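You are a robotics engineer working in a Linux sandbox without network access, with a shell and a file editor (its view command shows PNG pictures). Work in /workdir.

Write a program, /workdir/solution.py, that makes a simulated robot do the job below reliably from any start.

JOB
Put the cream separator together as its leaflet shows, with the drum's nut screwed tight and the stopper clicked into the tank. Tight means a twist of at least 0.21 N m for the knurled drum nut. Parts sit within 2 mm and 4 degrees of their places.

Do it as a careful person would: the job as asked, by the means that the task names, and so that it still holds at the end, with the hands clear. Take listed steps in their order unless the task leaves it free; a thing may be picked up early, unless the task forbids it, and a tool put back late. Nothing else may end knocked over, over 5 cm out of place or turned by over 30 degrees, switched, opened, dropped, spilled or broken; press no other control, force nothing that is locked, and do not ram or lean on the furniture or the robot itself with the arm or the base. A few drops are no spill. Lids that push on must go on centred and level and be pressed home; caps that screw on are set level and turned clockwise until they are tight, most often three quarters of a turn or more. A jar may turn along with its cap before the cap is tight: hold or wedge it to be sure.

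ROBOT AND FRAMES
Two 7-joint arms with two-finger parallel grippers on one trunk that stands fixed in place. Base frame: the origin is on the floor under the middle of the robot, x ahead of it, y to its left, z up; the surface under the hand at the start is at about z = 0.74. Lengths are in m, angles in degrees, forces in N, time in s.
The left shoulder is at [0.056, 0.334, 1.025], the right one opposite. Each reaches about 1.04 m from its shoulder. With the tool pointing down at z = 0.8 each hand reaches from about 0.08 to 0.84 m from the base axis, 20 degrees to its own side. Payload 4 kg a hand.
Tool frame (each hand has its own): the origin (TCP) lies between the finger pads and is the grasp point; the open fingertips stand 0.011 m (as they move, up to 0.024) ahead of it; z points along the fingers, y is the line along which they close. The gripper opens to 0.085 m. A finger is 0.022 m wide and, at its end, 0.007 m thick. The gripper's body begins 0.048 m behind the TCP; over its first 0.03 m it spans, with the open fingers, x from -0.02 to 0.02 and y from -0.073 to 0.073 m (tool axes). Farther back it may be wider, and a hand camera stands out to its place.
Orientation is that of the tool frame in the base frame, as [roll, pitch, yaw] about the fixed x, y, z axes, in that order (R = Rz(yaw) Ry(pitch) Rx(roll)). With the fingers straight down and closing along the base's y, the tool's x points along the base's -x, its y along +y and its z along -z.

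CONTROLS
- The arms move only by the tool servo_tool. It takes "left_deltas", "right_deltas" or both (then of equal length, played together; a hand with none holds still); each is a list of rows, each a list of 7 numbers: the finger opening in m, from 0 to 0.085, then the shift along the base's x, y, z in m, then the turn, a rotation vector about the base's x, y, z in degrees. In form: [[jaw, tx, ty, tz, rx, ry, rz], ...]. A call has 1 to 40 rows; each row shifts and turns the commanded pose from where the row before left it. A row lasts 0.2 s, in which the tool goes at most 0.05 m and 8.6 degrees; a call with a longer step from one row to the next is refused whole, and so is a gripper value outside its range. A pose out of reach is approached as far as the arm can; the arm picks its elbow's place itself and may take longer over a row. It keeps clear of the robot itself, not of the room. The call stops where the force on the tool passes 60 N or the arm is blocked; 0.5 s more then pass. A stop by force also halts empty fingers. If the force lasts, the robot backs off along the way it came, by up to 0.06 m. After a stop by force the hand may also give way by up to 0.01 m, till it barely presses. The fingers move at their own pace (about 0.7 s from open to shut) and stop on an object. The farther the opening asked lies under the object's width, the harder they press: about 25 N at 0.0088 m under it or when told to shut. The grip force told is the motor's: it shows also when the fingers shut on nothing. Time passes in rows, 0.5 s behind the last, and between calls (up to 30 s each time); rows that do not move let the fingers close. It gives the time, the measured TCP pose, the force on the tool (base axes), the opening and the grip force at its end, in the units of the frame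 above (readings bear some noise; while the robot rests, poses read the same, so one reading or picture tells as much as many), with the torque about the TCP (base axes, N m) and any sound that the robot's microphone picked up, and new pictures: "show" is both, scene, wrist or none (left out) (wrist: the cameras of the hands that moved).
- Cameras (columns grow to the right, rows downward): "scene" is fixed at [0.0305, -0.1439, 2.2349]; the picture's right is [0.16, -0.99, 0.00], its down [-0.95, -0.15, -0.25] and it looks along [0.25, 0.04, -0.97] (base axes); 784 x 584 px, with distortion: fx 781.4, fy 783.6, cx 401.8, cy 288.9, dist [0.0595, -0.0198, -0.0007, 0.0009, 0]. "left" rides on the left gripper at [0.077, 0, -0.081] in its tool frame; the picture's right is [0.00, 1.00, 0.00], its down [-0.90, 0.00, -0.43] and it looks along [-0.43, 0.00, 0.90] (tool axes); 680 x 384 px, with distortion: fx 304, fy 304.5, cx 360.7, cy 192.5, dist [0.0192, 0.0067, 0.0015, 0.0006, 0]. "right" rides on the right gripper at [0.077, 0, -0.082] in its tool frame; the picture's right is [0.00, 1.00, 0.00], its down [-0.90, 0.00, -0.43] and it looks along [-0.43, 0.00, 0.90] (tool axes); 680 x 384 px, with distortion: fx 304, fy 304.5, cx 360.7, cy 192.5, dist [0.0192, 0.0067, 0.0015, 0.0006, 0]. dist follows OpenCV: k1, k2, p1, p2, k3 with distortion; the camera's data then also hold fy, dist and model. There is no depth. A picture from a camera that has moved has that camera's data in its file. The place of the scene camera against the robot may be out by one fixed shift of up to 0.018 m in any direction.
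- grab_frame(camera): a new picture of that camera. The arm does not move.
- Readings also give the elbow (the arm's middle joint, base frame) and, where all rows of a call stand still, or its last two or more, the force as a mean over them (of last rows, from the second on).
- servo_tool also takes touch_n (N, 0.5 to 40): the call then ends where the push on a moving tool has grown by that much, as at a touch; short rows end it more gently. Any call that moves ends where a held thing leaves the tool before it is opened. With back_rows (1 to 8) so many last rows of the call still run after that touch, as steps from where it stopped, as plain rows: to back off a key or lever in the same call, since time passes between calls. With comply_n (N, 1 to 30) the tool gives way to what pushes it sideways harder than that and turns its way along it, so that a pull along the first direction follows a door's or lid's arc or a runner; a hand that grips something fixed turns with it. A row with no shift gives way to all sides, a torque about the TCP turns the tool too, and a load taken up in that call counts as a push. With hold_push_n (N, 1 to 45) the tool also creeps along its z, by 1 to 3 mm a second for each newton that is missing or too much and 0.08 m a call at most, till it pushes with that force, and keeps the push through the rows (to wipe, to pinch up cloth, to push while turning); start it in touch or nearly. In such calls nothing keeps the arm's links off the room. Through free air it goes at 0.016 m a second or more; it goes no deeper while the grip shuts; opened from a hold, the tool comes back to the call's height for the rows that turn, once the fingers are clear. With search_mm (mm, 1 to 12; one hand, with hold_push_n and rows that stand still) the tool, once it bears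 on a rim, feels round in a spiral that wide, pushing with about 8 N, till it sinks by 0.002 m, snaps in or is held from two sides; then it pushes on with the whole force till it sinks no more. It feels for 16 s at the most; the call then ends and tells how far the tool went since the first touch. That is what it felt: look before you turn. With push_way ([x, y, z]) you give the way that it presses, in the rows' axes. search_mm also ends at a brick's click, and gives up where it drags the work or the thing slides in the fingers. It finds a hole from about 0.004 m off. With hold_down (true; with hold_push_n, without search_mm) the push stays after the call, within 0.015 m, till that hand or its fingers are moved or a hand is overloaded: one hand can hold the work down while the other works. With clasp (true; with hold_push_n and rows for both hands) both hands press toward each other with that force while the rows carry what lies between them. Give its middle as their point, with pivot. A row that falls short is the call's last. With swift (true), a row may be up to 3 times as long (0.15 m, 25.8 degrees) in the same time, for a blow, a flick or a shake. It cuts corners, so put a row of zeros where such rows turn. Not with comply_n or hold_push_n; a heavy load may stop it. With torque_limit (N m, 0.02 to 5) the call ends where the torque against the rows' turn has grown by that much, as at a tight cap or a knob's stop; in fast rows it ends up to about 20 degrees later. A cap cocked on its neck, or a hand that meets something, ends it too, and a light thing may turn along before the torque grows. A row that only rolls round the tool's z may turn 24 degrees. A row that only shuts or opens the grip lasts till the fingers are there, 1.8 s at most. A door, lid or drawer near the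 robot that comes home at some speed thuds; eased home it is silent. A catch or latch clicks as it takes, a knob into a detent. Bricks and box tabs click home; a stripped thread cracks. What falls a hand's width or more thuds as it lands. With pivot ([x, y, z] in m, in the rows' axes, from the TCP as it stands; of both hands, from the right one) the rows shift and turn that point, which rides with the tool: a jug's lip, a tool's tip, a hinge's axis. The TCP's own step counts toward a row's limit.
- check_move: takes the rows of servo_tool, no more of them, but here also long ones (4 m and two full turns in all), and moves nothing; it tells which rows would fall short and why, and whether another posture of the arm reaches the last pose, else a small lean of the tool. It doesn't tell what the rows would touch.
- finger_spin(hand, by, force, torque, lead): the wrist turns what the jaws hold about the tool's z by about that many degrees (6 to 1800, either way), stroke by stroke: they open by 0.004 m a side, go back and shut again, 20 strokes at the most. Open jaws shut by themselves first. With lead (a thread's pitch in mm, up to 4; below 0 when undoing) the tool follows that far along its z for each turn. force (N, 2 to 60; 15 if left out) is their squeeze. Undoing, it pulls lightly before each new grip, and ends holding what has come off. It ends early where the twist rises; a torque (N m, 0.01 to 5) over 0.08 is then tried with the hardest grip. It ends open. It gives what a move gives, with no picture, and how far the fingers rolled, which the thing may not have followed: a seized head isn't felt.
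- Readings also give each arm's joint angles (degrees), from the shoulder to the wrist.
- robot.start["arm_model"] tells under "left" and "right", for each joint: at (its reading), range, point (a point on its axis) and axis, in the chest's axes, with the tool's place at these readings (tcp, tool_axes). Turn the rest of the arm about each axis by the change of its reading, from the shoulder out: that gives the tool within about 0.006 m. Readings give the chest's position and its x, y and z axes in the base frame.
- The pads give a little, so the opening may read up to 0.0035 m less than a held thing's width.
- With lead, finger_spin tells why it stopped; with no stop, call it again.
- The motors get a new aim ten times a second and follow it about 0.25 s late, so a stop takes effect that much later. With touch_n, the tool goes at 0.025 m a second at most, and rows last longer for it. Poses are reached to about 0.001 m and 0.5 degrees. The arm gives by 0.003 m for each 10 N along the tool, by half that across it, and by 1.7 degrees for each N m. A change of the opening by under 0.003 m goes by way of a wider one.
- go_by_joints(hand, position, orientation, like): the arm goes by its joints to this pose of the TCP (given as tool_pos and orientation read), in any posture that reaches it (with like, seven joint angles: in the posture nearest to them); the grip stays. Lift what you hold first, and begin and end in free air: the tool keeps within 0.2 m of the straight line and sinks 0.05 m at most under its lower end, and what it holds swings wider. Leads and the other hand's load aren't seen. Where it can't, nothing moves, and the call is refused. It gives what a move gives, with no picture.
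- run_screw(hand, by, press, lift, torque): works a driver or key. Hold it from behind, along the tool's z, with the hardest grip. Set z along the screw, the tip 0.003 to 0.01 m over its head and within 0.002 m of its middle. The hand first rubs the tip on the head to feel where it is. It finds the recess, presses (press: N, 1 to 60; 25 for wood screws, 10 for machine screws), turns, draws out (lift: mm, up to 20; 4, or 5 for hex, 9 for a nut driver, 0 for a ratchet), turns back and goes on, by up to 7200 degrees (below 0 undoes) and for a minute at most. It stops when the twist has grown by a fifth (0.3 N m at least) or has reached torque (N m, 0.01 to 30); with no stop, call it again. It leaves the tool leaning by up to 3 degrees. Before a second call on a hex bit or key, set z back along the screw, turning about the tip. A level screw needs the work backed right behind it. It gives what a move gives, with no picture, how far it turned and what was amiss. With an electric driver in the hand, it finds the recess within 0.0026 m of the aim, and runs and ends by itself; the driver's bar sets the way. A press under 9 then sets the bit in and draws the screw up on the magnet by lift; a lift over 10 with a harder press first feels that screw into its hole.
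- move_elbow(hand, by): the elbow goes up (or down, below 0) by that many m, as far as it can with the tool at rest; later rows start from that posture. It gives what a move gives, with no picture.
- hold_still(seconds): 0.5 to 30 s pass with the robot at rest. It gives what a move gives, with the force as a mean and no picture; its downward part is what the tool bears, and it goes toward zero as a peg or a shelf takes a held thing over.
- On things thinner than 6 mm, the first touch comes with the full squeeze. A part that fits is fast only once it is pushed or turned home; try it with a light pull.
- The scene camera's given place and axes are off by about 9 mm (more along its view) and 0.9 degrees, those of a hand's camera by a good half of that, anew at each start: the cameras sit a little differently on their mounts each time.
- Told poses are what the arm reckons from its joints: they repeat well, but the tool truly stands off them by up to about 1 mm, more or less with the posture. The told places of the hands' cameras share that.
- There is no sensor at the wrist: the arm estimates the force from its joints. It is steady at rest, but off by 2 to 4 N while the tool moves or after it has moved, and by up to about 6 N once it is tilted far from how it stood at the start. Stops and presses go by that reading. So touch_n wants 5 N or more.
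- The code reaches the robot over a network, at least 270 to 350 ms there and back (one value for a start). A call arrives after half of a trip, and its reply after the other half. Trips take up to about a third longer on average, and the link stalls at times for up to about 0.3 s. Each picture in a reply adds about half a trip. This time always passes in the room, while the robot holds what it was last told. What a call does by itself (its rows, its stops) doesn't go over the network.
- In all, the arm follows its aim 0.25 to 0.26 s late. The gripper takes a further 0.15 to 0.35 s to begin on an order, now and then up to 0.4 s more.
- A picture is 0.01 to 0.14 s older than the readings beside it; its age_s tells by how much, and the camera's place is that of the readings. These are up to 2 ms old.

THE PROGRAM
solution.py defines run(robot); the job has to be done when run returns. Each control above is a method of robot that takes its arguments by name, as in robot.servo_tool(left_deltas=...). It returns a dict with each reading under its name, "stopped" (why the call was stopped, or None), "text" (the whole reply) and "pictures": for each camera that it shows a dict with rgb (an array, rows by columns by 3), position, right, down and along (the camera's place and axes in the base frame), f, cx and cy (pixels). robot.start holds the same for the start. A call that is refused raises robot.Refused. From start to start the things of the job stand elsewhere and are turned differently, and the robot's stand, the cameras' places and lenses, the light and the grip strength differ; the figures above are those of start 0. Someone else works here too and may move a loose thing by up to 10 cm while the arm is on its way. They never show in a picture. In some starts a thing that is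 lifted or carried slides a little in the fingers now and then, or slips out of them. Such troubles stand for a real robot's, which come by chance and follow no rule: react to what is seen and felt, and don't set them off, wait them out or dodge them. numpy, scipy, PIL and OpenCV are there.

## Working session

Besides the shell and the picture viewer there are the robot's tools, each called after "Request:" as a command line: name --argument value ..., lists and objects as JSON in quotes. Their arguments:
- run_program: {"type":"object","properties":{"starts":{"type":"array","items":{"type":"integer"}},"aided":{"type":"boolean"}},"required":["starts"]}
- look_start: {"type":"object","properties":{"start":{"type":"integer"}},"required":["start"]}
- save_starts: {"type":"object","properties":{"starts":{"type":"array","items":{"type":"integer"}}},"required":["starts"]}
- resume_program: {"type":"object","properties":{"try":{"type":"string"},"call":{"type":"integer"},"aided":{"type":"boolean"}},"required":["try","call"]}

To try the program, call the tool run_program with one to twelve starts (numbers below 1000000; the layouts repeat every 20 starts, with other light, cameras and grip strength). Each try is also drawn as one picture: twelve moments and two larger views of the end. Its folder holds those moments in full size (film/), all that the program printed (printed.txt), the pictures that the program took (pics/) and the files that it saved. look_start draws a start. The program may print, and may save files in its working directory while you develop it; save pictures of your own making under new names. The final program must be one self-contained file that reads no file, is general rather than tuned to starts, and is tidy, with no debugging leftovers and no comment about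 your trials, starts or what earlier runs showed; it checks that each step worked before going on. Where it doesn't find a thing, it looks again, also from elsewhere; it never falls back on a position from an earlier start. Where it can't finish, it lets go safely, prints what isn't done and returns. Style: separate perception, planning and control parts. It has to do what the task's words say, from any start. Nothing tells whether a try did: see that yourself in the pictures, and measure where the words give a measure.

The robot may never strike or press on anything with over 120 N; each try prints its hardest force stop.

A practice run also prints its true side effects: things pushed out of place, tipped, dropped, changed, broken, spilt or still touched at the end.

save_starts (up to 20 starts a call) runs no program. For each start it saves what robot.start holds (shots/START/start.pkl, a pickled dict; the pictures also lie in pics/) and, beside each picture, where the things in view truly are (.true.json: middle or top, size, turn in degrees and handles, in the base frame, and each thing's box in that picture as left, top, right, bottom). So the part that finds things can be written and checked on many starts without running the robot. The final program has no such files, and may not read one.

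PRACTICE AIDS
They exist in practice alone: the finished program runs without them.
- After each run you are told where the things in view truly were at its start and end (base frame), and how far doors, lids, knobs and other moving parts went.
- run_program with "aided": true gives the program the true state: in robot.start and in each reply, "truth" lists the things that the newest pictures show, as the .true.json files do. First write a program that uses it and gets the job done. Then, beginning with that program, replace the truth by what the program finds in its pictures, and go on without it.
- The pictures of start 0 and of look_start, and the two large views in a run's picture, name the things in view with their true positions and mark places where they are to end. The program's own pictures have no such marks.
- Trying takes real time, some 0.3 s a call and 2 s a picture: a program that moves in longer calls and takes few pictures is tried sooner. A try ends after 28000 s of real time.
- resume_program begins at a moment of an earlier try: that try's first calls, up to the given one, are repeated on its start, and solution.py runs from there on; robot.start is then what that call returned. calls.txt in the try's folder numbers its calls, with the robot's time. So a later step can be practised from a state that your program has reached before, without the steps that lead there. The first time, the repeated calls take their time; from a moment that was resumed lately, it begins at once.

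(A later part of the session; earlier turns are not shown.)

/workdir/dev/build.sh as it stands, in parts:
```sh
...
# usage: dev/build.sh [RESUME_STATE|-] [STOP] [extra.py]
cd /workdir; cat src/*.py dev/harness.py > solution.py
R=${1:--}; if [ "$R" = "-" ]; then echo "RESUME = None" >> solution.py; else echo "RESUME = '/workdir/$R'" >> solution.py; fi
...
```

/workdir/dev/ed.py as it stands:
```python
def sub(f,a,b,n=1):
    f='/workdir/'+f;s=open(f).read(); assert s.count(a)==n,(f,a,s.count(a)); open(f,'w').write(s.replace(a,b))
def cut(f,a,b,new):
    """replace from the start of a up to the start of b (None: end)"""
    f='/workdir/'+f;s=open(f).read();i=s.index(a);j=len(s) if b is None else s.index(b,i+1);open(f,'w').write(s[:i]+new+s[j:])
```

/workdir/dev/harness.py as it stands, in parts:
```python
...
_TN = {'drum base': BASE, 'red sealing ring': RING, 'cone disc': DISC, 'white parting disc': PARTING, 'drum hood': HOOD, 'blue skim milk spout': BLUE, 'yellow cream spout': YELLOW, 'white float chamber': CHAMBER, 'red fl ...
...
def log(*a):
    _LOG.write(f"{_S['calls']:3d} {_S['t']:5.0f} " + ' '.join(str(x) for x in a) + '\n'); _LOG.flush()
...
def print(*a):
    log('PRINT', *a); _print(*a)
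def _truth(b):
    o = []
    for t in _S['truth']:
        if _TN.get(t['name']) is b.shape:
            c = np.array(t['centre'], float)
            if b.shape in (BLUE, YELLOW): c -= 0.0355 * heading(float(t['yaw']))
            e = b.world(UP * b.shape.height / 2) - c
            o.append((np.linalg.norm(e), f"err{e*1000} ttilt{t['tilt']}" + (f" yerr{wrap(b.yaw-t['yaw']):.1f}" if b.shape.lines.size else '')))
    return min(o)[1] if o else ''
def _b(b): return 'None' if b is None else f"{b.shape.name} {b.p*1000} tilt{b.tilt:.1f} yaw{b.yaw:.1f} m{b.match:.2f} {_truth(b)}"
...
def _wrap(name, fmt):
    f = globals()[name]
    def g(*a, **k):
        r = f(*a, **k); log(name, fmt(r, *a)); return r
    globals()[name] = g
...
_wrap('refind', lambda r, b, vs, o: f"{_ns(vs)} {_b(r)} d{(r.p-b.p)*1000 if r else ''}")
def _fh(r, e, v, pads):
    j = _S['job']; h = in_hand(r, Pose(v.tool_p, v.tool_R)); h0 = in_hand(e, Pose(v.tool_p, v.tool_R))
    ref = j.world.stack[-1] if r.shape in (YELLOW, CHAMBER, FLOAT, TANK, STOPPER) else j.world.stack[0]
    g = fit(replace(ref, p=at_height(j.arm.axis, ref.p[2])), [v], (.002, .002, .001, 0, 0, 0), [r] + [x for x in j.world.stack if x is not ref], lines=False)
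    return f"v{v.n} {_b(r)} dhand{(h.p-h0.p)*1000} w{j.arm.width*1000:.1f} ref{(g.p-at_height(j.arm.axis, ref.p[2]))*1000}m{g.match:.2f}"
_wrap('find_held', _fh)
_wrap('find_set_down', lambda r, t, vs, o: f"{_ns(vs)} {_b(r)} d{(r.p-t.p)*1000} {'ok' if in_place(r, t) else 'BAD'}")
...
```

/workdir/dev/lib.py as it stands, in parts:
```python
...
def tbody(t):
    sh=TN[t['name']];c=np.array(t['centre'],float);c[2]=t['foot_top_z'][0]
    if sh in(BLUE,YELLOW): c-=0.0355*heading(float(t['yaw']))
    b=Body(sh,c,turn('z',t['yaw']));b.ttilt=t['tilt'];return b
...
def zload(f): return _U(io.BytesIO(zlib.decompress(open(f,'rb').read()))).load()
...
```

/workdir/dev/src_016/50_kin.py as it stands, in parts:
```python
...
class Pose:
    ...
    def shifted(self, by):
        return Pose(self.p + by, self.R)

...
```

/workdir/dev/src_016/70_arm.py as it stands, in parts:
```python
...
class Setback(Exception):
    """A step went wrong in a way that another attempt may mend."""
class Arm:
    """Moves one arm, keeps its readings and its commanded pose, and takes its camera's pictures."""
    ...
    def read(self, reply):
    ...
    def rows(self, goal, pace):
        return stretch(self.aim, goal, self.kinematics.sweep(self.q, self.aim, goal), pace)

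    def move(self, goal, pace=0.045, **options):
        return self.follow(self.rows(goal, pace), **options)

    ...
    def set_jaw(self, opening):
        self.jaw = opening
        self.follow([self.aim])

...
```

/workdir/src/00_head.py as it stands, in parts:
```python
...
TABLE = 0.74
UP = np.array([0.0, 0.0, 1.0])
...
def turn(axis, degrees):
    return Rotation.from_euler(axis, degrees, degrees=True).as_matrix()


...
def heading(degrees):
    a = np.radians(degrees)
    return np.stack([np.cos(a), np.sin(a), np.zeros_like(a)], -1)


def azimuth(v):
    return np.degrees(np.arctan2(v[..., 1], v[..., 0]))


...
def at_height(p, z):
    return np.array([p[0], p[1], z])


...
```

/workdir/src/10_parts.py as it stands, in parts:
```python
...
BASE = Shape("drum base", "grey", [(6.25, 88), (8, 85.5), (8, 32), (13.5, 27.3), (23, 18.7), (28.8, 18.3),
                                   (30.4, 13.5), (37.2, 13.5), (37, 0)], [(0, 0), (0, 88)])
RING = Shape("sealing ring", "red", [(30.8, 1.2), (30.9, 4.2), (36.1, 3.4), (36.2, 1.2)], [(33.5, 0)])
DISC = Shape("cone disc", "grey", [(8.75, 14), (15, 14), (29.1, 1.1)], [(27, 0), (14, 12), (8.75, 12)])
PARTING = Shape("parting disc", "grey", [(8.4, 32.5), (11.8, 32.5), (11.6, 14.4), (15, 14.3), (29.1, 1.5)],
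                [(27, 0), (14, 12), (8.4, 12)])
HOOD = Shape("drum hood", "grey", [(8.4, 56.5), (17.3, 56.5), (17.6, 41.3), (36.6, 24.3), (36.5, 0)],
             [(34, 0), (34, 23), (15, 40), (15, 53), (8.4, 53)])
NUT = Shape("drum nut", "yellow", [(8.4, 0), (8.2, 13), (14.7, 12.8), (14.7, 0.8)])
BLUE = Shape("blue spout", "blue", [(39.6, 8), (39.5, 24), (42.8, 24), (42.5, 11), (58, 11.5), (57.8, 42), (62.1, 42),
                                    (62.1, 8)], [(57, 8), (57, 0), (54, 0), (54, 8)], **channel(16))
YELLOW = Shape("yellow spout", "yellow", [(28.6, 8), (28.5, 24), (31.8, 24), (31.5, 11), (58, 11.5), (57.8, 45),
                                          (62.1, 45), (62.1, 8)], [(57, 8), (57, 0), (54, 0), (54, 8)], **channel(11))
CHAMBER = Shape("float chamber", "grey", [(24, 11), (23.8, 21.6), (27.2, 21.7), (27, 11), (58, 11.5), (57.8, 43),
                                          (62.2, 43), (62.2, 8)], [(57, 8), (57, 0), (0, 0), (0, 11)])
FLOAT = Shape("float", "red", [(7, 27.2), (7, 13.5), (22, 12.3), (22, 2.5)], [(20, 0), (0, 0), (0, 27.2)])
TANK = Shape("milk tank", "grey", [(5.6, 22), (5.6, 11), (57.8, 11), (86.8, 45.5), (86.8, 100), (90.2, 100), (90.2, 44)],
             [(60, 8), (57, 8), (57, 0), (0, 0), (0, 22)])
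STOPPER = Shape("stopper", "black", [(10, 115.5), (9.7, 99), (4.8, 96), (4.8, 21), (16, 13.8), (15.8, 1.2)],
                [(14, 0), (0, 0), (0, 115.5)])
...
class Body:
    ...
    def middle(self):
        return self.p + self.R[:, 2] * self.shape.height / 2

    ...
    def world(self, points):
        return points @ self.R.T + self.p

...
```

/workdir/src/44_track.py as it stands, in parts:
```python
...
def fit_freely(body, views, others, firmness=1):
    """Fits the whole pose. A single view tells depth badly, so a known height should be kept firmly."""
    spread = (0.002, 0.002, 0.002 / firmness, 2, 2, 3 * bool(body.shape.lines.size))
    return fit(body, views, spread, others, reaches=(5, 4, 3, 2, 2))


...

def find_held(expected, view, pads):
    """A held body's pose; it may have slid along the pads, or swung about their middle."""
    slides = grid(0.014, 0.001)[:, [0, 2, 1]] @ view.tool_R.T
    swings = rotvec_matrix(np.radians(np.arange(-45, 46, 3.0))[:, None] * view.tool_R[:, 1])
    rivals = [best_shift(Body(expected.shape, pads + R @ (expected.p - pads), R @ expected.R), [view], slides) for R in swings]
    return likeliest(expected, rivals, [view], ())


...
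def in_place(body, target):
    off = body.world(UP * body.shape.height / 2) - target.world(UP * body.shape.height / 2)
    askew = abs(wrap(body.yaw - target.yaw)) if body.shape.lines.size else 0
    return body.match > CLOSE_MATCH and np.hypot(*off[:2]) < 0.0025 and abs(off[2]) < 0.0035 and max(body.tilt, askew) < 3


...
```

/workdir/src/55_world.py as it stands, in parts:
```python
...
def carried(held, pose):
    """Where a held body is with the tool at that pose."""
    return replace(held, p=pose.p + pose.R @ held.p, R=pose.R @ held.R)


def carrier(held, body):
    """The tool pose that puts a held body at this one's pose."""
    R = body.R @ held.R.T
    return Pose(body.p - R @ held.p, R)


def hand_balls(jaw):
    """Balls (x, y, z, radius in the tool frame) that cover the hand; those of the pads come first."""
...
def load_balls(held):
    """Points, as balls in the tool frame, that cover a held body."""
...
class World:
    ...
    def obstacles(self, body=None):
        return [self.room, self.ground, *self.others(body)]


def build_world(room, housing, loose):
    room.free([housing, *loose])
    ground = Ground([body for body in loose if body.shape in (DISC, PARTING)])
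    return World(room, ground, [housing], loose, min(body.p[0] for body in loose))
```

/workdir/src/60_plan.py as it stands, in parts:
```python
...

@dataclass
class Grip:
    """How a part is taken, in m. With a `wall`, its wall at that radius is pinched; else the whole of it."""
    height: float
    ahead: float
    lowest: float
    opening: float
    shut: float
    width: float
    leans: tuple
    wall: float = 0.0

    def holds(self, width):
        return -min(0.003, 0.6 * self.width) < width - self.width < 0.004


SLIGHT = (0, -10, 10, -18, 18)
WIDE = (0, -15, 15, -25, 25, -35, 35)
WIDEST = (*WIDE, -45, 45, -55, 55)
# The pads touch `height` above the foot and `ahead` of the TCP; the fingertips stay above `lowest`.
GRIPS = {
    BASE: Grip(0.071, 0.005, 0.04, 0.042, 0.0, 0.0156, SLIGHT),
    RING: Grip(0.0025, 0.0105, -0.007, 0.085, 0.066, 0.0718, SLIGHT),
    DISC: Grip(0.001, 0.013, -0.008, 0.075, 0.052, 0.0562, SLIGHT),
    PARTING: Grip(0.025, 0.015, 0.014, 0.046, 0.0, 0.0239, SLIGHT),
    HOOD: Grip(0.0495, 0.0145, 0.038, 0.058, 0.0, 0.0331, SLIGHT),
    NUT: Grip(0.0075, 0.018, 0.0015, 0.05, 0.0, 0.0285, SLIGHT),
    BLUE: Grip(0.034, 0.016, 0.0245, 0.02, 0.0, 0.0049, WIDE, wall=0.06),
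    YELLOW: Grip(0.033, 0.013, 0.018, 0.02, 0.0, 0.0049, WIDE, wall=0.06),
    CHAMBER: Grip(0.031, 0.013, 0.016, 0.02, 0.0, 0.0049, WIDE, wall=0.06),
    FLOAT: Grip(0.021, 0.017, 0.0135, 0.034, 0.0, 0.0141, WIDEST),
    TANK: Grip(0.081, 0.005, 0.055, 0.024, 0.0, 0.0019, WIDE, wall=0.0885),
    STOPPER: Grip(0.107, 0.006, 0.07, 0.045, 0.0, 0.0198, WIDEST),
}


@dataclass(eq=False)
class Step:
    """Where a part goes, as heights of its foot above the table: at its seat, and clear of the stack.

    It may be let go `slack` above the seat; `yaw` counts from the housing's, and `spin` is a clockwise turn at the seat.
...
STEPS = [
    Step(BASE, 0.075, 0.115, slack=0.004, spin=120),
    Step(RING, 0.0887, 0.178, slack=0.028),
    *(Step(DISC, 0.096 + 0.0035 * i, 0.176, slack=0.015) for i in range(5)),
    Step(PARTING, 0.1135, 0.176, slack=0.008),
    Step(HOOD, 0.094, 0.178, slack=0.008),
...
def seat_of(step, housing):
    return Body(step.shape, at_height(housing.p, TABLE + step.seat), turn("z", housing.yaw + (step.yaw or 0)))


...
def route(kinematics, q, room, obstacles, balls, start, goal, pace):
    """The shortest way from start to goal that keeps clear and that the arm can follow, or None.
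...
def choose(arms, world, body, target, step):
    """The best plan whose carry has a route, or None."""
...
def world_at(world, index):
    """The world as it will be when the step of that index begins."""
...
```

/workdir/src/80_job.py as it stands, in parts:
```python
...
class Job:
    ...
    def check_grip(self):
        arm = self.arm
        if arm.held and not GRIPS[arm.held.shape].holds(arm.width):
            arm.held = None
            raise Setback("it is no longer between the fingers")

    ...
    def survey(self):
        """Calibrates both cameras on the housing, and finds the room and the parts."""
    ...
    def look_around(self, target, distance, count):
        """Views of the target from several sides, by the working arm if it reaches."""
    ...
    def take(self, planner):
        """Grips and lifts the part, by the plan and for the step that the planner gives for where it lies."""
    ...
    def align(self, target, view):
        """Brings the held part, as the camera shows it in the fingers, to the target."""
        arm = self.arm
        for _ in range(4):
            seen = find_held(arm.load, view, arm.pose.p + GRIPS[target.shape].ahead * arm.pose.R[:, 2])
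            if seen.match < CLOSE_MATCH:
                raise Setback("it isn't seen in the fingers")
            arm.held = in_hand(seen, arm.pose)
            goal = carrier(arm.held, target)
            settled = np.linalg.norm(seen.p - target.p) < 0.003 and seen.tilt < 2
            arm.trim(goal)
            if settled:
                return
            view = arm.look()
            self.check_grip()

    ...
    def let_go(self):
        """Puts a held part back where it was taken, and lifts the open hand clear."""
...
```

View /workdir/v/m.png

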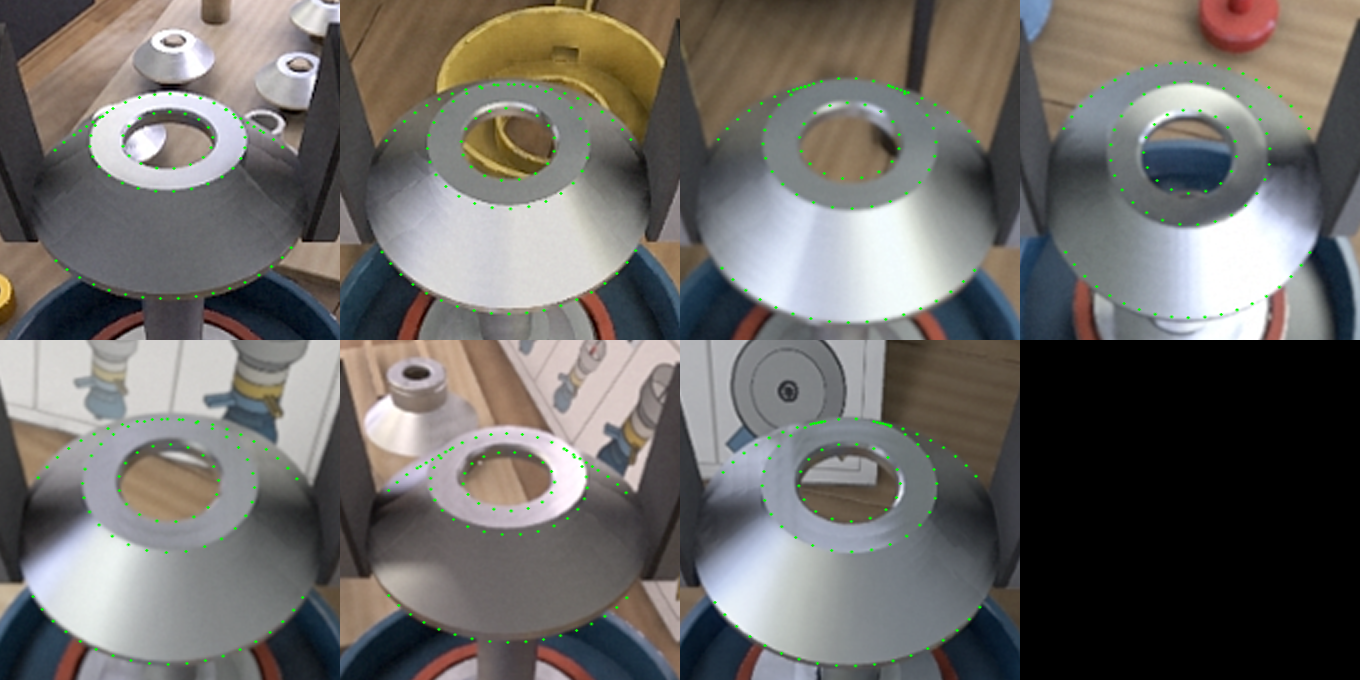

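```bash
cd /workdir; python - <<'E'
exec(open('/workdir/dev/ed.py').read())
T='src/44_track.py'
sub(T,'''    """Fits the whole pose. A single view tells depth badly, so a known height should be kept firmly."""
    spread = (0.002, 0.002, 0.002 / firmness, 2, 2, 3 * bool(body.shape.lines.size))''','''    """Fits the whole pose. A single view tells depth badly, so a known height and tilt should be kept firmly."""
    spread = (0.002, 0.002, *np.divide((0.002, 2, 2), firmness), 3 * bool(body.shape.lines.size))''')
sub(T,'def find_held(expected, view, pads):','def find_held(expected, view, pads, swing):')
sub(T,'or swung about their middle."""','or swung about their middle by that many degrees."""')
sub(T,'np.arange(-45, 46, 3.0)','np.arange(-swing, swing + 1, 3.0)')
sub('src/80_job.py','''            seen = find_held(arm.load, view, arm.pose.p + GRIPS[target.shape].ahead * arm.pose.R[:, 2])''','''            seen = find_held(arm.load, view, arm.pose.p + grip.ahead * arm.pose.R[:, 2], grip.swing)''')
sub('src/80_job.py','''        arm = self.arm
        for _ in range(4):
            seen = find_held''','''        arm, grip = self.arm, GRIPS[target.shape]
        for _ in range(4):
            seen = find_held''')
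P='src/60_plan.py'
cut(P,'@dataclass\nclass Grip','@dataclass(eq=False)\nclass Step','''@dataclass
class Grip:
    """How a part is taken, in m and degrees.

    The pads touch `height` above its foot and `ahead` of the TCP, and the fingertips stay above `lowest`. With a
    `wall`, its wall at that radius is pinched; else the whole of it. It may `swing` that far between the pads.
    """
    height: float
    ahead: float
    lowest: float
    opening: float
    shut: float
    width: float
    swing: float
    leans: tuple
    wall: float = 0.0

    def holds(self, width):
        return -min(0.003, 0.6 * self.width) < width - self.width < 0.004


SLIGHT = (0, -10, 10, -18, 18)
WIDE = (0, -15, 15, -25, 25, -35, 35)
WIDEST = (*WIDE, -45, 45, -55, 55)
GRIPS = {
    BASE: Grip(0.071, 0.005, 0.04, 0.042, 0.0, 0.0156, 45, SLIGHT),
    RING: Grip(0.0025, 0.0105, -0.007, 0.085, 0.066, 0.0718, 45, SLIGHT),
    DISC: Grip(0.001, 0.013, -0.008, 0.075, 0.052, 0.0562, 45, SLIGHT),
    PARTING: Grip(0.025, 0.015, 0.014, 0.046, 0.0, 0.0239, 9, SLIGHT),
    HOOD: Grip(0.0495, 0.0145, 0.038, 0.058, 0.0, 0.0331, 21, SLIGHT),
    NUT: Grip(0.0075, 0.018, 0.0015, 0.05, 0.0, 0.0285, 6, SLIGHT),
    BLUE: Grip(0.034, 0.016, 0.0245, 0.02, 0.0, 0.0049, 21, WIDE, wall=0.06),
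    YELLOW: Grip(0.033, 0.013, 0.018, 0.02, 0.0, 0.0049, 21, WIDE, wall=0.06),
    CHAMBER: Grip(0.031, 0.013, 0.016, 0.02, 0.0, 0.0049, 21, WIDE, wall=0.06),
    FLOAT: Grip(0.021, 0.017, 0.0135, 0.034, 0.0, 0.0141, 3, WIDEST),
    TANK: Grip(0.081, 0.005, 0.055, 0.024, 0.0, 0.0019, 21, WIDE, wall=0.0885),
    STOPPER: Grip(0.107, 0.006, 0.07, 0.045, 0.0, 0.0198, 21, WIDEST),
}


''')
sub('dev/harness.py','def _fh(r, e, v, pads):','def _fh(r, e, v, pads, *a):')
cut('dev/harness.py',"    ref = j.world.stack[-1]","_wrap('find_held'",'''    return f"v{v.n} {_b(r)} dhand{(h.p-h0.p)*1000} w{j.arm.width*1000:.1f}"
''')
sub('dev/harness.py',"b.world(UP * b.shape.height / 2)","b.middle")
sub('src/44_track.py','body.world(UP * body.shape.height / 2) - target.world(UP * body.shape.height / 2)','body.middle - target.middle')
E
cat > dev/drops.py <<'E'
def _run(robot):
    job = Job(robot); job.survey(); w = job.world
    rng = np.random.default_rng(int(abs(w.stack[0].p[0]) * 1e7) % 9999)
    log('ground', w.ground.p * 1000, azimuth(w.ground.R[:, 0]))
    todo = [(s, b) for s, b in zip([s for s in STEPS if s.shape is DISC], [b for b in w.loose if b.shape is DISC])][:3]
    todo += [(s, next(b for b in w.loose if b.shape is s.shape)) for s in STEPS if s.shape is not DISC and (rng.random() < .6 or s.shape in (STOPPER, RING))]
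    todo.sort(key=lambda x: STEPS.index(x[0]))
    for step, body in todo:
        job.part = body
        try:
            plan = choose(job.arms, w, body, seat_of(step, w.stack[0]), step)
            if not plan: continue
            job.search = lambda near: (_ for _ in ()).throw(Setback('not there'))
            job.take(lambda: plan); arm = job.arm
            goal = carrier(arm.held, replace(plan.target, p=at_height(plan.target.p, TABLE + step.clear)))
            balls = np.vstack([hand_balls(arm.width), load_balls(arm.held)])
            P = route(arm.kinematics, arm.q, w.room, w.obstacles(body), balls, arm.aim, goal, .035)
            k = int(rng.random() ** 1.5 * len(P) * .8); P = P[:k + 4]; rows = []
            for i, pose in enumerate(P):
                rows.append([float(v) for v in (arm.jaw if i < k else GRIPS[body.shape].opening, *(pose.p - arm.aim.p), *Rotation.from_matrix(pose.R @ arm.aim.R.T).as_rotvec(degrees=True))]); arm.aim = pose
            where = carried(arm.held, P[min(k + 1, len(P) - 1)]).p
            arm.held = None; arm.jaw = GRIPS[body.shape].opening
            arm.read(robot.servo_tool(left_deltas=rows) if arm.side == 'left' else robot.servo_tool(right_deltas=rows)); arm.aim = arm.pose
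            arm.set_jaw(arm.jaw); arm.move(arm.aim.shifted(.05 * UP))
            w.loose.remove(body)
            V = job.look_around(at_height(where, TABLE + .02), .24, 3)
            T = [t for v in V for t in v.truth if _TN.get(t['name']) is body.shape]
            T = [t for t in T if all(np.linalg.norm(np.array(t['centre']) - o.middle) > .004 for o in w.loose if o.shape is body.shape)]
            if not T: log('DROP', body.shape.name, 'v' + ','.join(str(v.n) for v in V), 'unseen', where * 1000); continue
            t = min(T, key=lambda t: np.linalg.norm(t['centre'] - where)); c = np.array(t['centre'])
            body.p = c - UP * body.shape.height / 2 - (.0355 * heading(float(t['yaw'])) if body.shape.lines.size else 0); body.R = turn('z', t['yaw']); w.loose.append(body)
            V += job.look_around(c, .14, 3)
            log('DROP v' + ','.join(str(v.n) for v in V), '|', body.shape.name, '|', *(where * 1000).round(), '|', *(c * 1000), '|', t['tilt'], *t['foot_top_z'])
        except Setback as e:
            log('setback', e); job.let_go()
_view2 = Arm.view
def _v2(s):
    v = _view2(s); v.truth = s.reply.get('truth') or []; return v
Arm.view = _v2
E
dev/build.sh - 99 dev/drops.py; export OMP_NUM_THREADS=1 OPENBLAS_NUM_THREADS=1; cat > dev/t28.py <<'E'
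exec(open('/workdir/dev/lib.py').read())
for s in sys.argv[1:]:
    job=zload(f'/workdir/runs/016_start{s}/state00.z')[0];w0=job.world
    w=build_world(w0.room,w0.stack[0],w0.loose);t=time.time();o=[]
    print(s,w.ground.p*1000,azimuth(w.ground.R[:,0]))
    for i,step in enumerate(STEPS):
        L=world_at(w,i);b=next(b for b in L.loose if b.shape is step.shape);p=choose(job.arms,L,b,seat_of(step,w.stack[0]),step)
        o.append('None' if not p else '%s%.1f/%.0f'%(p.arm.side[0],p.cost,np.degrees(np.arccos(-p.held.R[2,2]))))
    print(' '.join(o),round(time.time()-t))
E
python dev/t28.py 16 18 19 & python dev/t28.py 40 41 42; wait
```

```text
built
40 [415.2 240.9 749.5] 0.0
r0.8/0 l0.8/0 r1.3/10 r0.8/0 r1.6/18 l1.2/0 l1.1/0 r0.7/0 l0.7/0 r0.8/0 l1.8/0 r1.1/0 r0.8/0 l0.7/0 r0.7/0 r1.4/15 13
41 [552.8 264.2 749.5] -2.0
l0.9/0 l0.8/0 l0.9/0 l0.8/0 l0.8/0 l0.8/0 l0.7/0 l0.8/0 l1.1/0 r1.0/0 r1.4/0 None r1.0/0 r1.4/15 r0.9/0 r1.9/25 15
42 [461.  174.2 749.5] -0.5
r0.8/0 l0.8/0 r1.5/18 l0.7/0 l0.8/0 r0.7/0 r0.8/0 r0.7/0 l0.8/0 r0.7/0 r1.8/0 r0.8/0 r0.7/0 l0.9/0 r0.7/0 l4.6/35 13
16 [479.8 294.2 749.5] 6.5
r0.8/0 l0.8/0 r0.8/0 l1.6/10 l1.5/10 l0.7/0 l0.8/0 l0.7/0 l0.7/0 r1.0/0 r1.5/0 r0.9/0 r1.6/0 r0.7/0 r0.8/0 r1.5/15 14
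18 [412.9 230.2 749.5] 0.0
r0.7/0 l0.8/0 r0.8/0 r1.6/18 r1.2/10 l1.2/0 l1.0/0 r0.7/0 l0.7/0 r0.7/0 r1.7/0 r1.1/0 r1.3/0 l0.7/0 r0.8/0 r1.4/15 12
19 [418.3 281.5 749.5] -7.499999999999999
r0.7/0 l0.8/0 r0.7/0 r1.6/18 l1.0/0 l2.0/10 l1.2/0 r0.8/0 l0.7/0 r0.7/0 r1.9/0 r1.4/0 r1.4/15 l0.7/0 r0.7/0 r1.5/15 16/workdir/src/60_plan.py:159: RuntimeWarning: invalid value encountered in arccos
  awkward = np.array([np.arccos(-held.R[2, 2]) + np.arccos(-carrier(held, body).R[2, 2]) if grips_well(held, body)
/workdir/src/60_plan.py:159: RuntimeWarning: invalid value encountered in arccos
  awkward = np.array([np.arccos(-held.R[2, 2]) + np.arccos(-carrier(held, body).R[2, 2]) if grips_well(held, body)
```

```bash
cd /workdir; wc -l src/*.py; cat src/00_head.py src/10_parts.py src/20_view.py
```

```text
   71 src/00_head.py
  121 src/10_parts.py
  121 src/20_view.py
  136 src/30_fit.py
   76 src/40_find.py
  158 src/42_scan.py
   54 src/44_track.py
  107 src/50_kin.py
   87 src/55_world.py
  280 src/60_plan.py
   34 src/65_views.py
   98 src/70_arm.py
  341 src/80_job.py
 1684 total
"""Puts the cream separator together in the order of its leaflet.

Perception matches turned-part models to the edges and colours in the hand cameras' pictures,
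planning picks arm, grasp and path from the arm model and the things found, and control
carries the steps out and checks each of them.
"""
from contextlib import suppress
from dataclasses import dataclass, field, replace
from functools import cache
from itertools import islice, product

import cv2
import numpy as np
from scipy.spatial.transform import Rotation

MM = 0.001
TABLE = 0.74
UP = np.array([0.0, 0.0, 1.0])
DOWN = np.diag([-1.0, 1.0, -1.0])
SIDES = ("left", "right")


def turn(axis, degrees):
    return Rotation.from_euler(axis, degrees, degrees=True).as_matrix()


def rotvec_matrix(v):
    """Rotation matrices (..., 3, 3) of rotation vectors (..., 3) in radians."""
    v = np.asarray(v, float)
    return Rotation.from_rotvec(v.reshape(-1, 3)).as_matrix().reshape(v.shape[:-1] + (3, 3))


def heading(degrees):
    a = np.radians(degrees)
    return np.stack([np.cos(a), np.sin(a), np.zeros_like(a)], -1)


def azimuth(v):
    return np.degrees(np.arctan2(v[..., 1], v[..., 0]))


def wrap(degrees):
    return (degrees + 180) % 360 - 180


def unit(v):
    return v / (np.linalg.norm(v, axis=-1, keepdims=True) + 1e-12)


def level_distance(a, b):
    return np.linalg.norm((a - b)[..., :2], axis=-1)


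def at_height(p, z):
    return np.array([p[0], p[1], z])


def box_corners(low, high):
    return np.array(list(product(*zip(low, high))), float)


def box_gap(points, low, high):
    """How far the points are from a box; below 0 inside it."""
    out = np.maximum(low - points, points - high)
    return np.linalg.norm(np.maximum(out, 0), axis=-1) + np.minimum(out.max(-1), 0)


def grid(half_width, step, heights=(0.0,)):
    ticks = np.arange(-round(half_width / step), round(half_width / step) + 1) * step
    return np.stack(np.meshgrid(ticks, ticks, heights, indexing="ij"), -1).reshape(-1, 3)


# ----------------------------------------------------------------------------------------------
# The parts
# ----------------------------------------------------------------------------------------------

class Shape:
    """A turned part, given by its section in mm: (radius, height) corners, clockwise from the top.

    The `shown` corners make the edges of the standing part; those `under` it close the section.
    `lines` are straight edges, and `blocks` boxes, of what stands out from the turned body.
    """

    def __init__(self, name, paint, shown, under=(), lines=(), blocks=()):
        self.name, self.paint = name, paint
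        self.section = np.array([*shown, *under], float) * MM
        self.circles = self.section[:len(shown)]
        self.lines = np.reshape(lines, (-1, 2, 3)) * MM
        self.blocks = np.reshape(blocks, (-1, 2, 3)) * MM
        self.radius, self.height = self.section.max(0)
        self.span = np.linalg.norm([(self.radius, 0, 0), *self.blocks.reshape(-1, 3)] - self.height / 2 * UP, axis=1).max()
        self.sides = np.roll(self.section, -1, 0) - self.section
        self.normals = unit(self.sides[:, ::-1] * [-1, 1])
        self.skin, self.skin_normals = self.spread(400)

    def spread(self, count):
        """Points spread evenly over the turned surface, and their normals."""
        fine = (self.section[:, None] + np.linspace(0.01, 0.99, 50)[:, None] * self.sides[:, None]).reshape(-1, 2)
        area = np.cumsum(fine[:, 0] * np.repeat(np.linalg.norm(self.sides, axis=1), 50))
        picks, ways = np.searchsorted(area, (np.arange(count) + 0.5) / count * area[-1]), heading(137.5 * np.arange(count))
        return tuple(rz[:, :1] * ways + rz[:, 1:] * UP for rz in (fine[picks], self.normals[picks // 50]))


def channel(half_width):
    """Edges and box of a spout's open channel, which points along the part's x."""
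    lines = [[(64, s * y, 23), (132, s * y, 18)] for s in (-1, 1) for y in (half_width, half_width - 3)]
    return dict(lines=lines, blocks=[[(60, -half_width, 4), (133, half_width, 23)]])


HOUSING = Shape("housing", "blue", [(58, 75), (58, 95), (62, 95)], [(62, 70), (78, 6), (78, 0), (0, 0), (0, 75)],
                lines=[[(s * a[0], a[1], 5), (s * b[0], b[1], 5)] for s in (-1, 1)
                       for a, b in [((80, -11.8), (100, -11.8)), ((80, 11.8), (100, 11.8)), ((100, -10), (100, 10))]],
                blocks=[[(76, -11.8, 0), (100, 11.8, 8)], [(-100, -11.8, 0), (-76, 11.8, 8)]])
BASE = Shape("drum base", "grey", [(6.25, 88), (8, 85.5), (8, 32), (13.5, 27.3), (23, 18.7), (28.8, 18.3),
                                   (30.4, 13.5), (37.2, 13.5), (37, 0)], [(0, 0), (0, 88)])
RING = Shape("sealing ring", "red", [(30.8, 1.2), (30.9, 4.2), (36.1, 3.4), (36.2, 1.2)], [(33.5, 0)])
DISC = Shape("cone disc", "grey", [(8.75, 14), (15, 14), (29.1, 1.1)], [(27, 0), (14, 12), (8.75, 12)])
PARTING = Shape("parting disc", "grey", [(8.4, 32.5), (11.8, 32.5), (11.6, 14.4), (15, 14.3), (29.1, 1.5)],
                [(27, 0), (14, 12), (8.4, 12)])
HOOD = Shape("drum hood", "grey", [(8.4, 56.5), (17.3, 56.5), (17.6, 41.3), (36.6, 24.3), (36.5, 0)],
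             [(34, 0), (34, 23), (15, 40), (15, 53), (8.4, 53)])
NUT = Shape("drum nut", "yellow", [(8.4, 0), (8.2, 13), (14.7, 12.8), (14.7, 0.8)])
BLUE = Shape("blue spout", "blue", [(39.6, 8), (39.5, 24), (42.8, 24), (42.5, 11), (58, 11.5), (57.8, 42), (62.1, 42),
                                    (62.1, 8)], [(57, 8), (57, 0), (54, 0), (54, 8)], **channel(16))
YELLOW = Shape("yellow spout", "yellow", [(28.6, 8), (28.5, 24), (31.8, 24), (31.5, 11), (58, 11.5), (57.8, 45),
                                          (62.1, 45), (62.1, 8)], [(57, 8), (57, 0), (54, 0), (54, 8)], **channel(11))
CHAMBER = Shape("float chamber", "grey", [(24, 11), (23.8, 21.6), (27.2, 21.7), (27, 11), (58, 11.5), (57.8, 43),
                                          (62.2, 43), (62.2, 8)], [(57, 8), (57, 0), (0, 0), (0, 11)])
FLOAT = Shape("float", "red", [(7, 27.2), (7, 13.5), (22, 12.3), (22, 2.5)], [(20, 0), (0, 0), (0, 27.2)])
TANK = Shape("milk tank", "grey", [(5.6, 22), (5.6, 11), (57.8, 11), (86.8, 45.5), (86.8, 100), (90.2, 100), (90.2, 44)],
             [(60, 8), (57, 8), (57, 0), (0, 0), (0, 22)])
STOPPER = Shape("stopper", "black", [(10, 115.5), (9.7, 99), (4.8, 96), (4.8, 21), (16, 13.8), (15.8, 1.2)],
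                [(14, 0), (0, 0), (0, 115.5)])
PEG = Shape("peg", "wood", [(7, 34), (7, 26), (11.5, 26), (11.5, 0)], [(0, 0), (0, 34)])


@dataclass(eq=False)
class Body:
    """A shape at a pose: `p` is the middle of its foot and `R` its axes."""
    shape: Shape
    p: np.ndarray
    R: np.ndarray = field(default_factory=lambda: np.eye(3))
    match: float = 0.0

    @property
    def tilt(self):
        return np.degrees(np.arccos(min(1.0, self.R[2, 2])))

    @property
    def yaw(self):
        return azimuth(self.R[:, 0])

    @property
    def middle(self):
        return self.p + self.R[:, 2] * self.shape.height / 2

    @property
    def bottom(self):
        """The height of its lowest point."""
        return self.p[2] + (self.shape.section @ [-np.hypot(*self.R[:2, 2]), self.R[2, 2]]).min()

    @property
    def skin(self):
        """Points on what faces up; the sides mirror the table's colour."""
        upper = self.shape.skin[self.shape.skin_normals @ self.R[2] > 0.4]
        return self.world(upper[::max(1, len(upper) // 40)])

    def world(self, points):
        return points @ self.R.T + self.p

    def local(self, points):
        return (points - self.p) @ self.R

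    def moved(self, step):
        """The body shifted by step[:3] and turned about its foot by the rotation vector step[3:]."""
        return replace(self, p=self.p + step[:3], R=rotvec_matrix(step[3:]) @ self.R)

    def gap(self, points):
        """How far the points are from the body; below 0 inside it."""
        shape, local = self.shape, self.local(points)
        offset = np.stack([np.hypot(local[:, 0], local[:, 1]), local[:, 2]], -1)[:, None] - shape.section
        share = np.clip((offset * shape.sides).sum(-1) / (shape.sides ** 2).sum(-1), 0, 1)
        gap = np.linalg.norm(offset - share[..., None] * shape.sides, axis=-1).min(1)
        beside = (offset[..., 1] > 0) != (offset[..., 1] > shape.sides[:, 1])
        inside = (beside & ((offset * shape.normals).sum(-1) * shape.sides[:, 1] > 0)).sum(1) % 2
        return np.min([np.where(inside, -gap, gap), *(box_gap(local, *block) for block in shape.blocks)], 0)


def finger_tip(jaw):
    """How far the fingertips stand ahead of the TCP at this opening."""
    return np.sqrt(0.0571 ** 2 - (jaw / 2 - 0.005) ** 2) - 0.0325


# ----------------------------------------------------------------------------------------------
# Perception: pictures
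# ----------------------------------------------------------------------------------------------

CAMERA_PLACE = np.array([0.077, 0.0, -0.0812])
EDGE_WAYS = 8


@dataclass
class Camera:
    """What is learnt about a hand camera: its mount's error (shift, turn) and the hue it gives the table."""
    mount: np.ndarray = field(default_factory=lambda: np.zeros(6))
    table_hue: np.ndarray = field(default_factory=lambda: np.array([0.19, -0.235]))


def finger_hulls(jaw):
    """Convex pieces, in the tool frame, that cover the fingers at this opening."""
    half, tip = jaw / 2, finger_tip(jaw)
    pad = box_corners((-0.011, half, tip - 0.038), (0.011, half + 0.008, tip))
    heel = box_corners((-0.014, half + 0.002, tip - 0.052), (0.014, half + 0.017, tip - 0.036))
    knuckle = box_corners((-0.014, half + 0.012, tip - 0.062), (0.014, half + 0.032, tip - 0.046))
    root = box_corners((-0.02, 0.004, -0.082), (0.02, 0.062, -0.07))
    link = box_corners((-0.02, half + 0.001, tip - 0.052), (0.02, half + 0.014, tip - 0.04))
    pieces = [np.vstack([pad, heel]), np.vstack([heel, knuckle]), np.vstack([link, knuckle, root])]
    return [piece * [1, side, 1] for piece in pieces for side in (-1, 1)]


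class View:
    """An undistorted hand camera picture with its pose, edges and colours."""

    def __init__(self, picture, camera, tool_p, tool_R, jaw):
        self.camera, self.tool_p, self.tool_R, self.jaw = camera, tool_p, tool_R, jaw
        self.axes = Rotation.from_matrix(np.array([picture[k] for k in ("right", "down", "along")]).T).as_matrix()
        self.focal = np.array([picture["f"], picture.get("fy", picture["f"])])
        self.centre = np.array([picture["cx"], picture["cy"]])
        K = np.array([[self.focal[0], 0, self.centre[0]], [0, self.focal[1], self.centre[1]], [0, 0, 1]])
        self.size = np.array(picture["rgb"].shape[1::-1])
        maps = cv2.initUndistortRectifyMap(K, np.array(picture.get("dist", np.zeros(5))), None, K,
                                           tuple(self.size), cv2.CV_32FC1)
        self.rgb = cv2.remap(picture["rgb"], *maps, cv2.INTER_CUBIC, borderMode=cv2.BORDER_REPLICATE)
        self.framed = cv2.remap(np.ones(self.size[::-1], np.uint8), *maps, cv2.INTER_NEAREST)
        self.smooth = cv2.GaussianBlur(np.log(self.rgb + np.float32(25)), (0, 0), 0.7)
        self.hue = self.smooth[..., ::2] - self.smooth[..., 1:2]
        self.edges = self.edge_maps()
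        self.update()

    def update(self):
        """Takes over what is known of the camera by now."""
        self.R, self.eye = self.pose(self.camera.mount)
        free = self.framed.copy()
        for hull in finger_hulls(self.jaw):
            pixels = self.project(hull @ self.tool_R.T + self.tool_p)
            cv2.fillConvexPoly(free, cv2.convexHull(pixels.astype(np.int32)), 0)
        self.free = cv2.erode(free, np.ones((9, 9)), borderValue=0).astype(bool)
        self.paint = self.paints()

    def pose(self, mount):
        return self.axes @ rotvec_matrix(mount[3:]), self.tool_p + self.tool_R @ (CAMERA_PLACE + mount[:3])

    def project(self, points, mount=None):
        R, eye = (self.R, self.eye) if mount is None else self.pose(mount)
        seen = (points - eye) @ R
        return seen[..., :2] / np.maximum(seen[..., 2:], 0.005) * self.focal + self.centre

    def spots(self, points, shifts=None):
        """Flat indices of the points' pixels, a row for each shift; what is out of the picture lands on its border."""
        seen = np.float32((points - self.eye) @ self.R)
        x, y, z = seen.T if shifts is None else np.float32(shifts @ self.R).T[:, :, None] + seen.T[:, None]
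        z = np.maximum(z, 0.005)
        column, row = (np.clip(a / z * float(f) + float(c + 0.5), 0, int(n - 1)).astype(np.int32)
                       for a, f, c, n in zip((x, y), self.focal, self.centre, self.size))
        return row * int(self.size[0]) + column

    def sees(self, points):
        return self.free.take(self.spots(points))

    def across(self, points, tangents):
        """Pixels of edge points, and the edges' normals in the picture."""
        pixels = self.project(points)
        along = unit(self.project(points + 1e-4 * tangents) - pixels)
        return pixels, along[:, ::-1] * [1, -1]

    def edge_maps(self):
        """For each direction, how clearly (0 to 255) an edge with that normal passes each pixel."""
        gx, gy = (cv2.Sobel(self.smooth, -1, *d, scale=1 / 8) for d in ((1, 0), (0, 1)))
        xx, xy, yy = (cv2.transform(a * b, np.ones((1, 3))) for a, b in ((gx, gx), (gx, gy), (gy, gy)))
        maps = []
        for a in np.arange(EDGE_WAYS) * np.pi / EDGE_WAYS:
            aligned = ((xx - yy) * float(np.cos(2 * a)) + 2 * xy * float(np.sin(2 * a))) / (xx + yy + 1e-9)
            strength = np.sqrt(xx + yy) * np.maximum(aligned, 0) ** 2
            maps.append((255 * strength / (strength + 0.04)).astype(np.uint8))
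        return np.array(maps)

    def find_edges(self, pixels, normals, reach):
        """The offset along each normal to the likeliest edge within reach, and that edge's weight."""
        steps = np.arange(-reach - 1.5, reach + 1.51, 0.5)
        line = (pixels[:, None] + steps[:, None] * normals[:, None]).astype(np.float32)
        tangent = (normals[:, None, ::-1] * [1, -1]).astype(np.float32)
        profile = sum(cv2.remap(self.smooth, line + s * tangent, None, cv2.INTER_LINEAR) for s in (-1, 0, 1)) / 3
        slope = np.linalg.norm(profile[:, 2:] - profile[:, :-2], axis=2)
        before, here, after = slope[:, :-2], slope[:, 1:-1], slope[:, 2:]
        offsets = steps[2:-2] + 0.25 * (before - after) / np.minimum(before - 2 * here + after, -1e-6)
        clear = np.where((here >= before) & (here > after), here ** 2 / (here ** 2 + 0.03 ** 2), 0)
        best = np.argmax(clear * here ** 0.3 * np.exp(-(steps[2:-2] / reach) ** 2), 1)
        rows = np.arange(len(pixels))
        return np.clip(offsets[rows, best], -reach - 1, reach + 1), clear[rows, best]

    def paints(self):
        """Masks of the pixels that show each paint; hues count from the table's."""
        red, blue = np.moveaxis(self.hue - self.camera.table_hue, -1, 0)
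        light = self.smooth.mean(-1)
        neutral = (red > -0.3) & (red < -0.085) & (blue > 0.12)
        glare = self.rgb[..., :2].min(-1) > 243
        masks = {"blue": (red < -0.26) & (blue > 0.28), "red": red > 0.17, "yellow": (blue < -0.13) | glare,
                 "grey": neutral, "black": neutral & (light < np.median(light[self.free]) - 0.25),
                 "wood": np.hypot(red, blue) < 0.1}
        return {name: mask & self.free for name, mask in masks.items()}

    def shows(self, paint, points):
        return self.paint[paint].take(self.spots(points))
```

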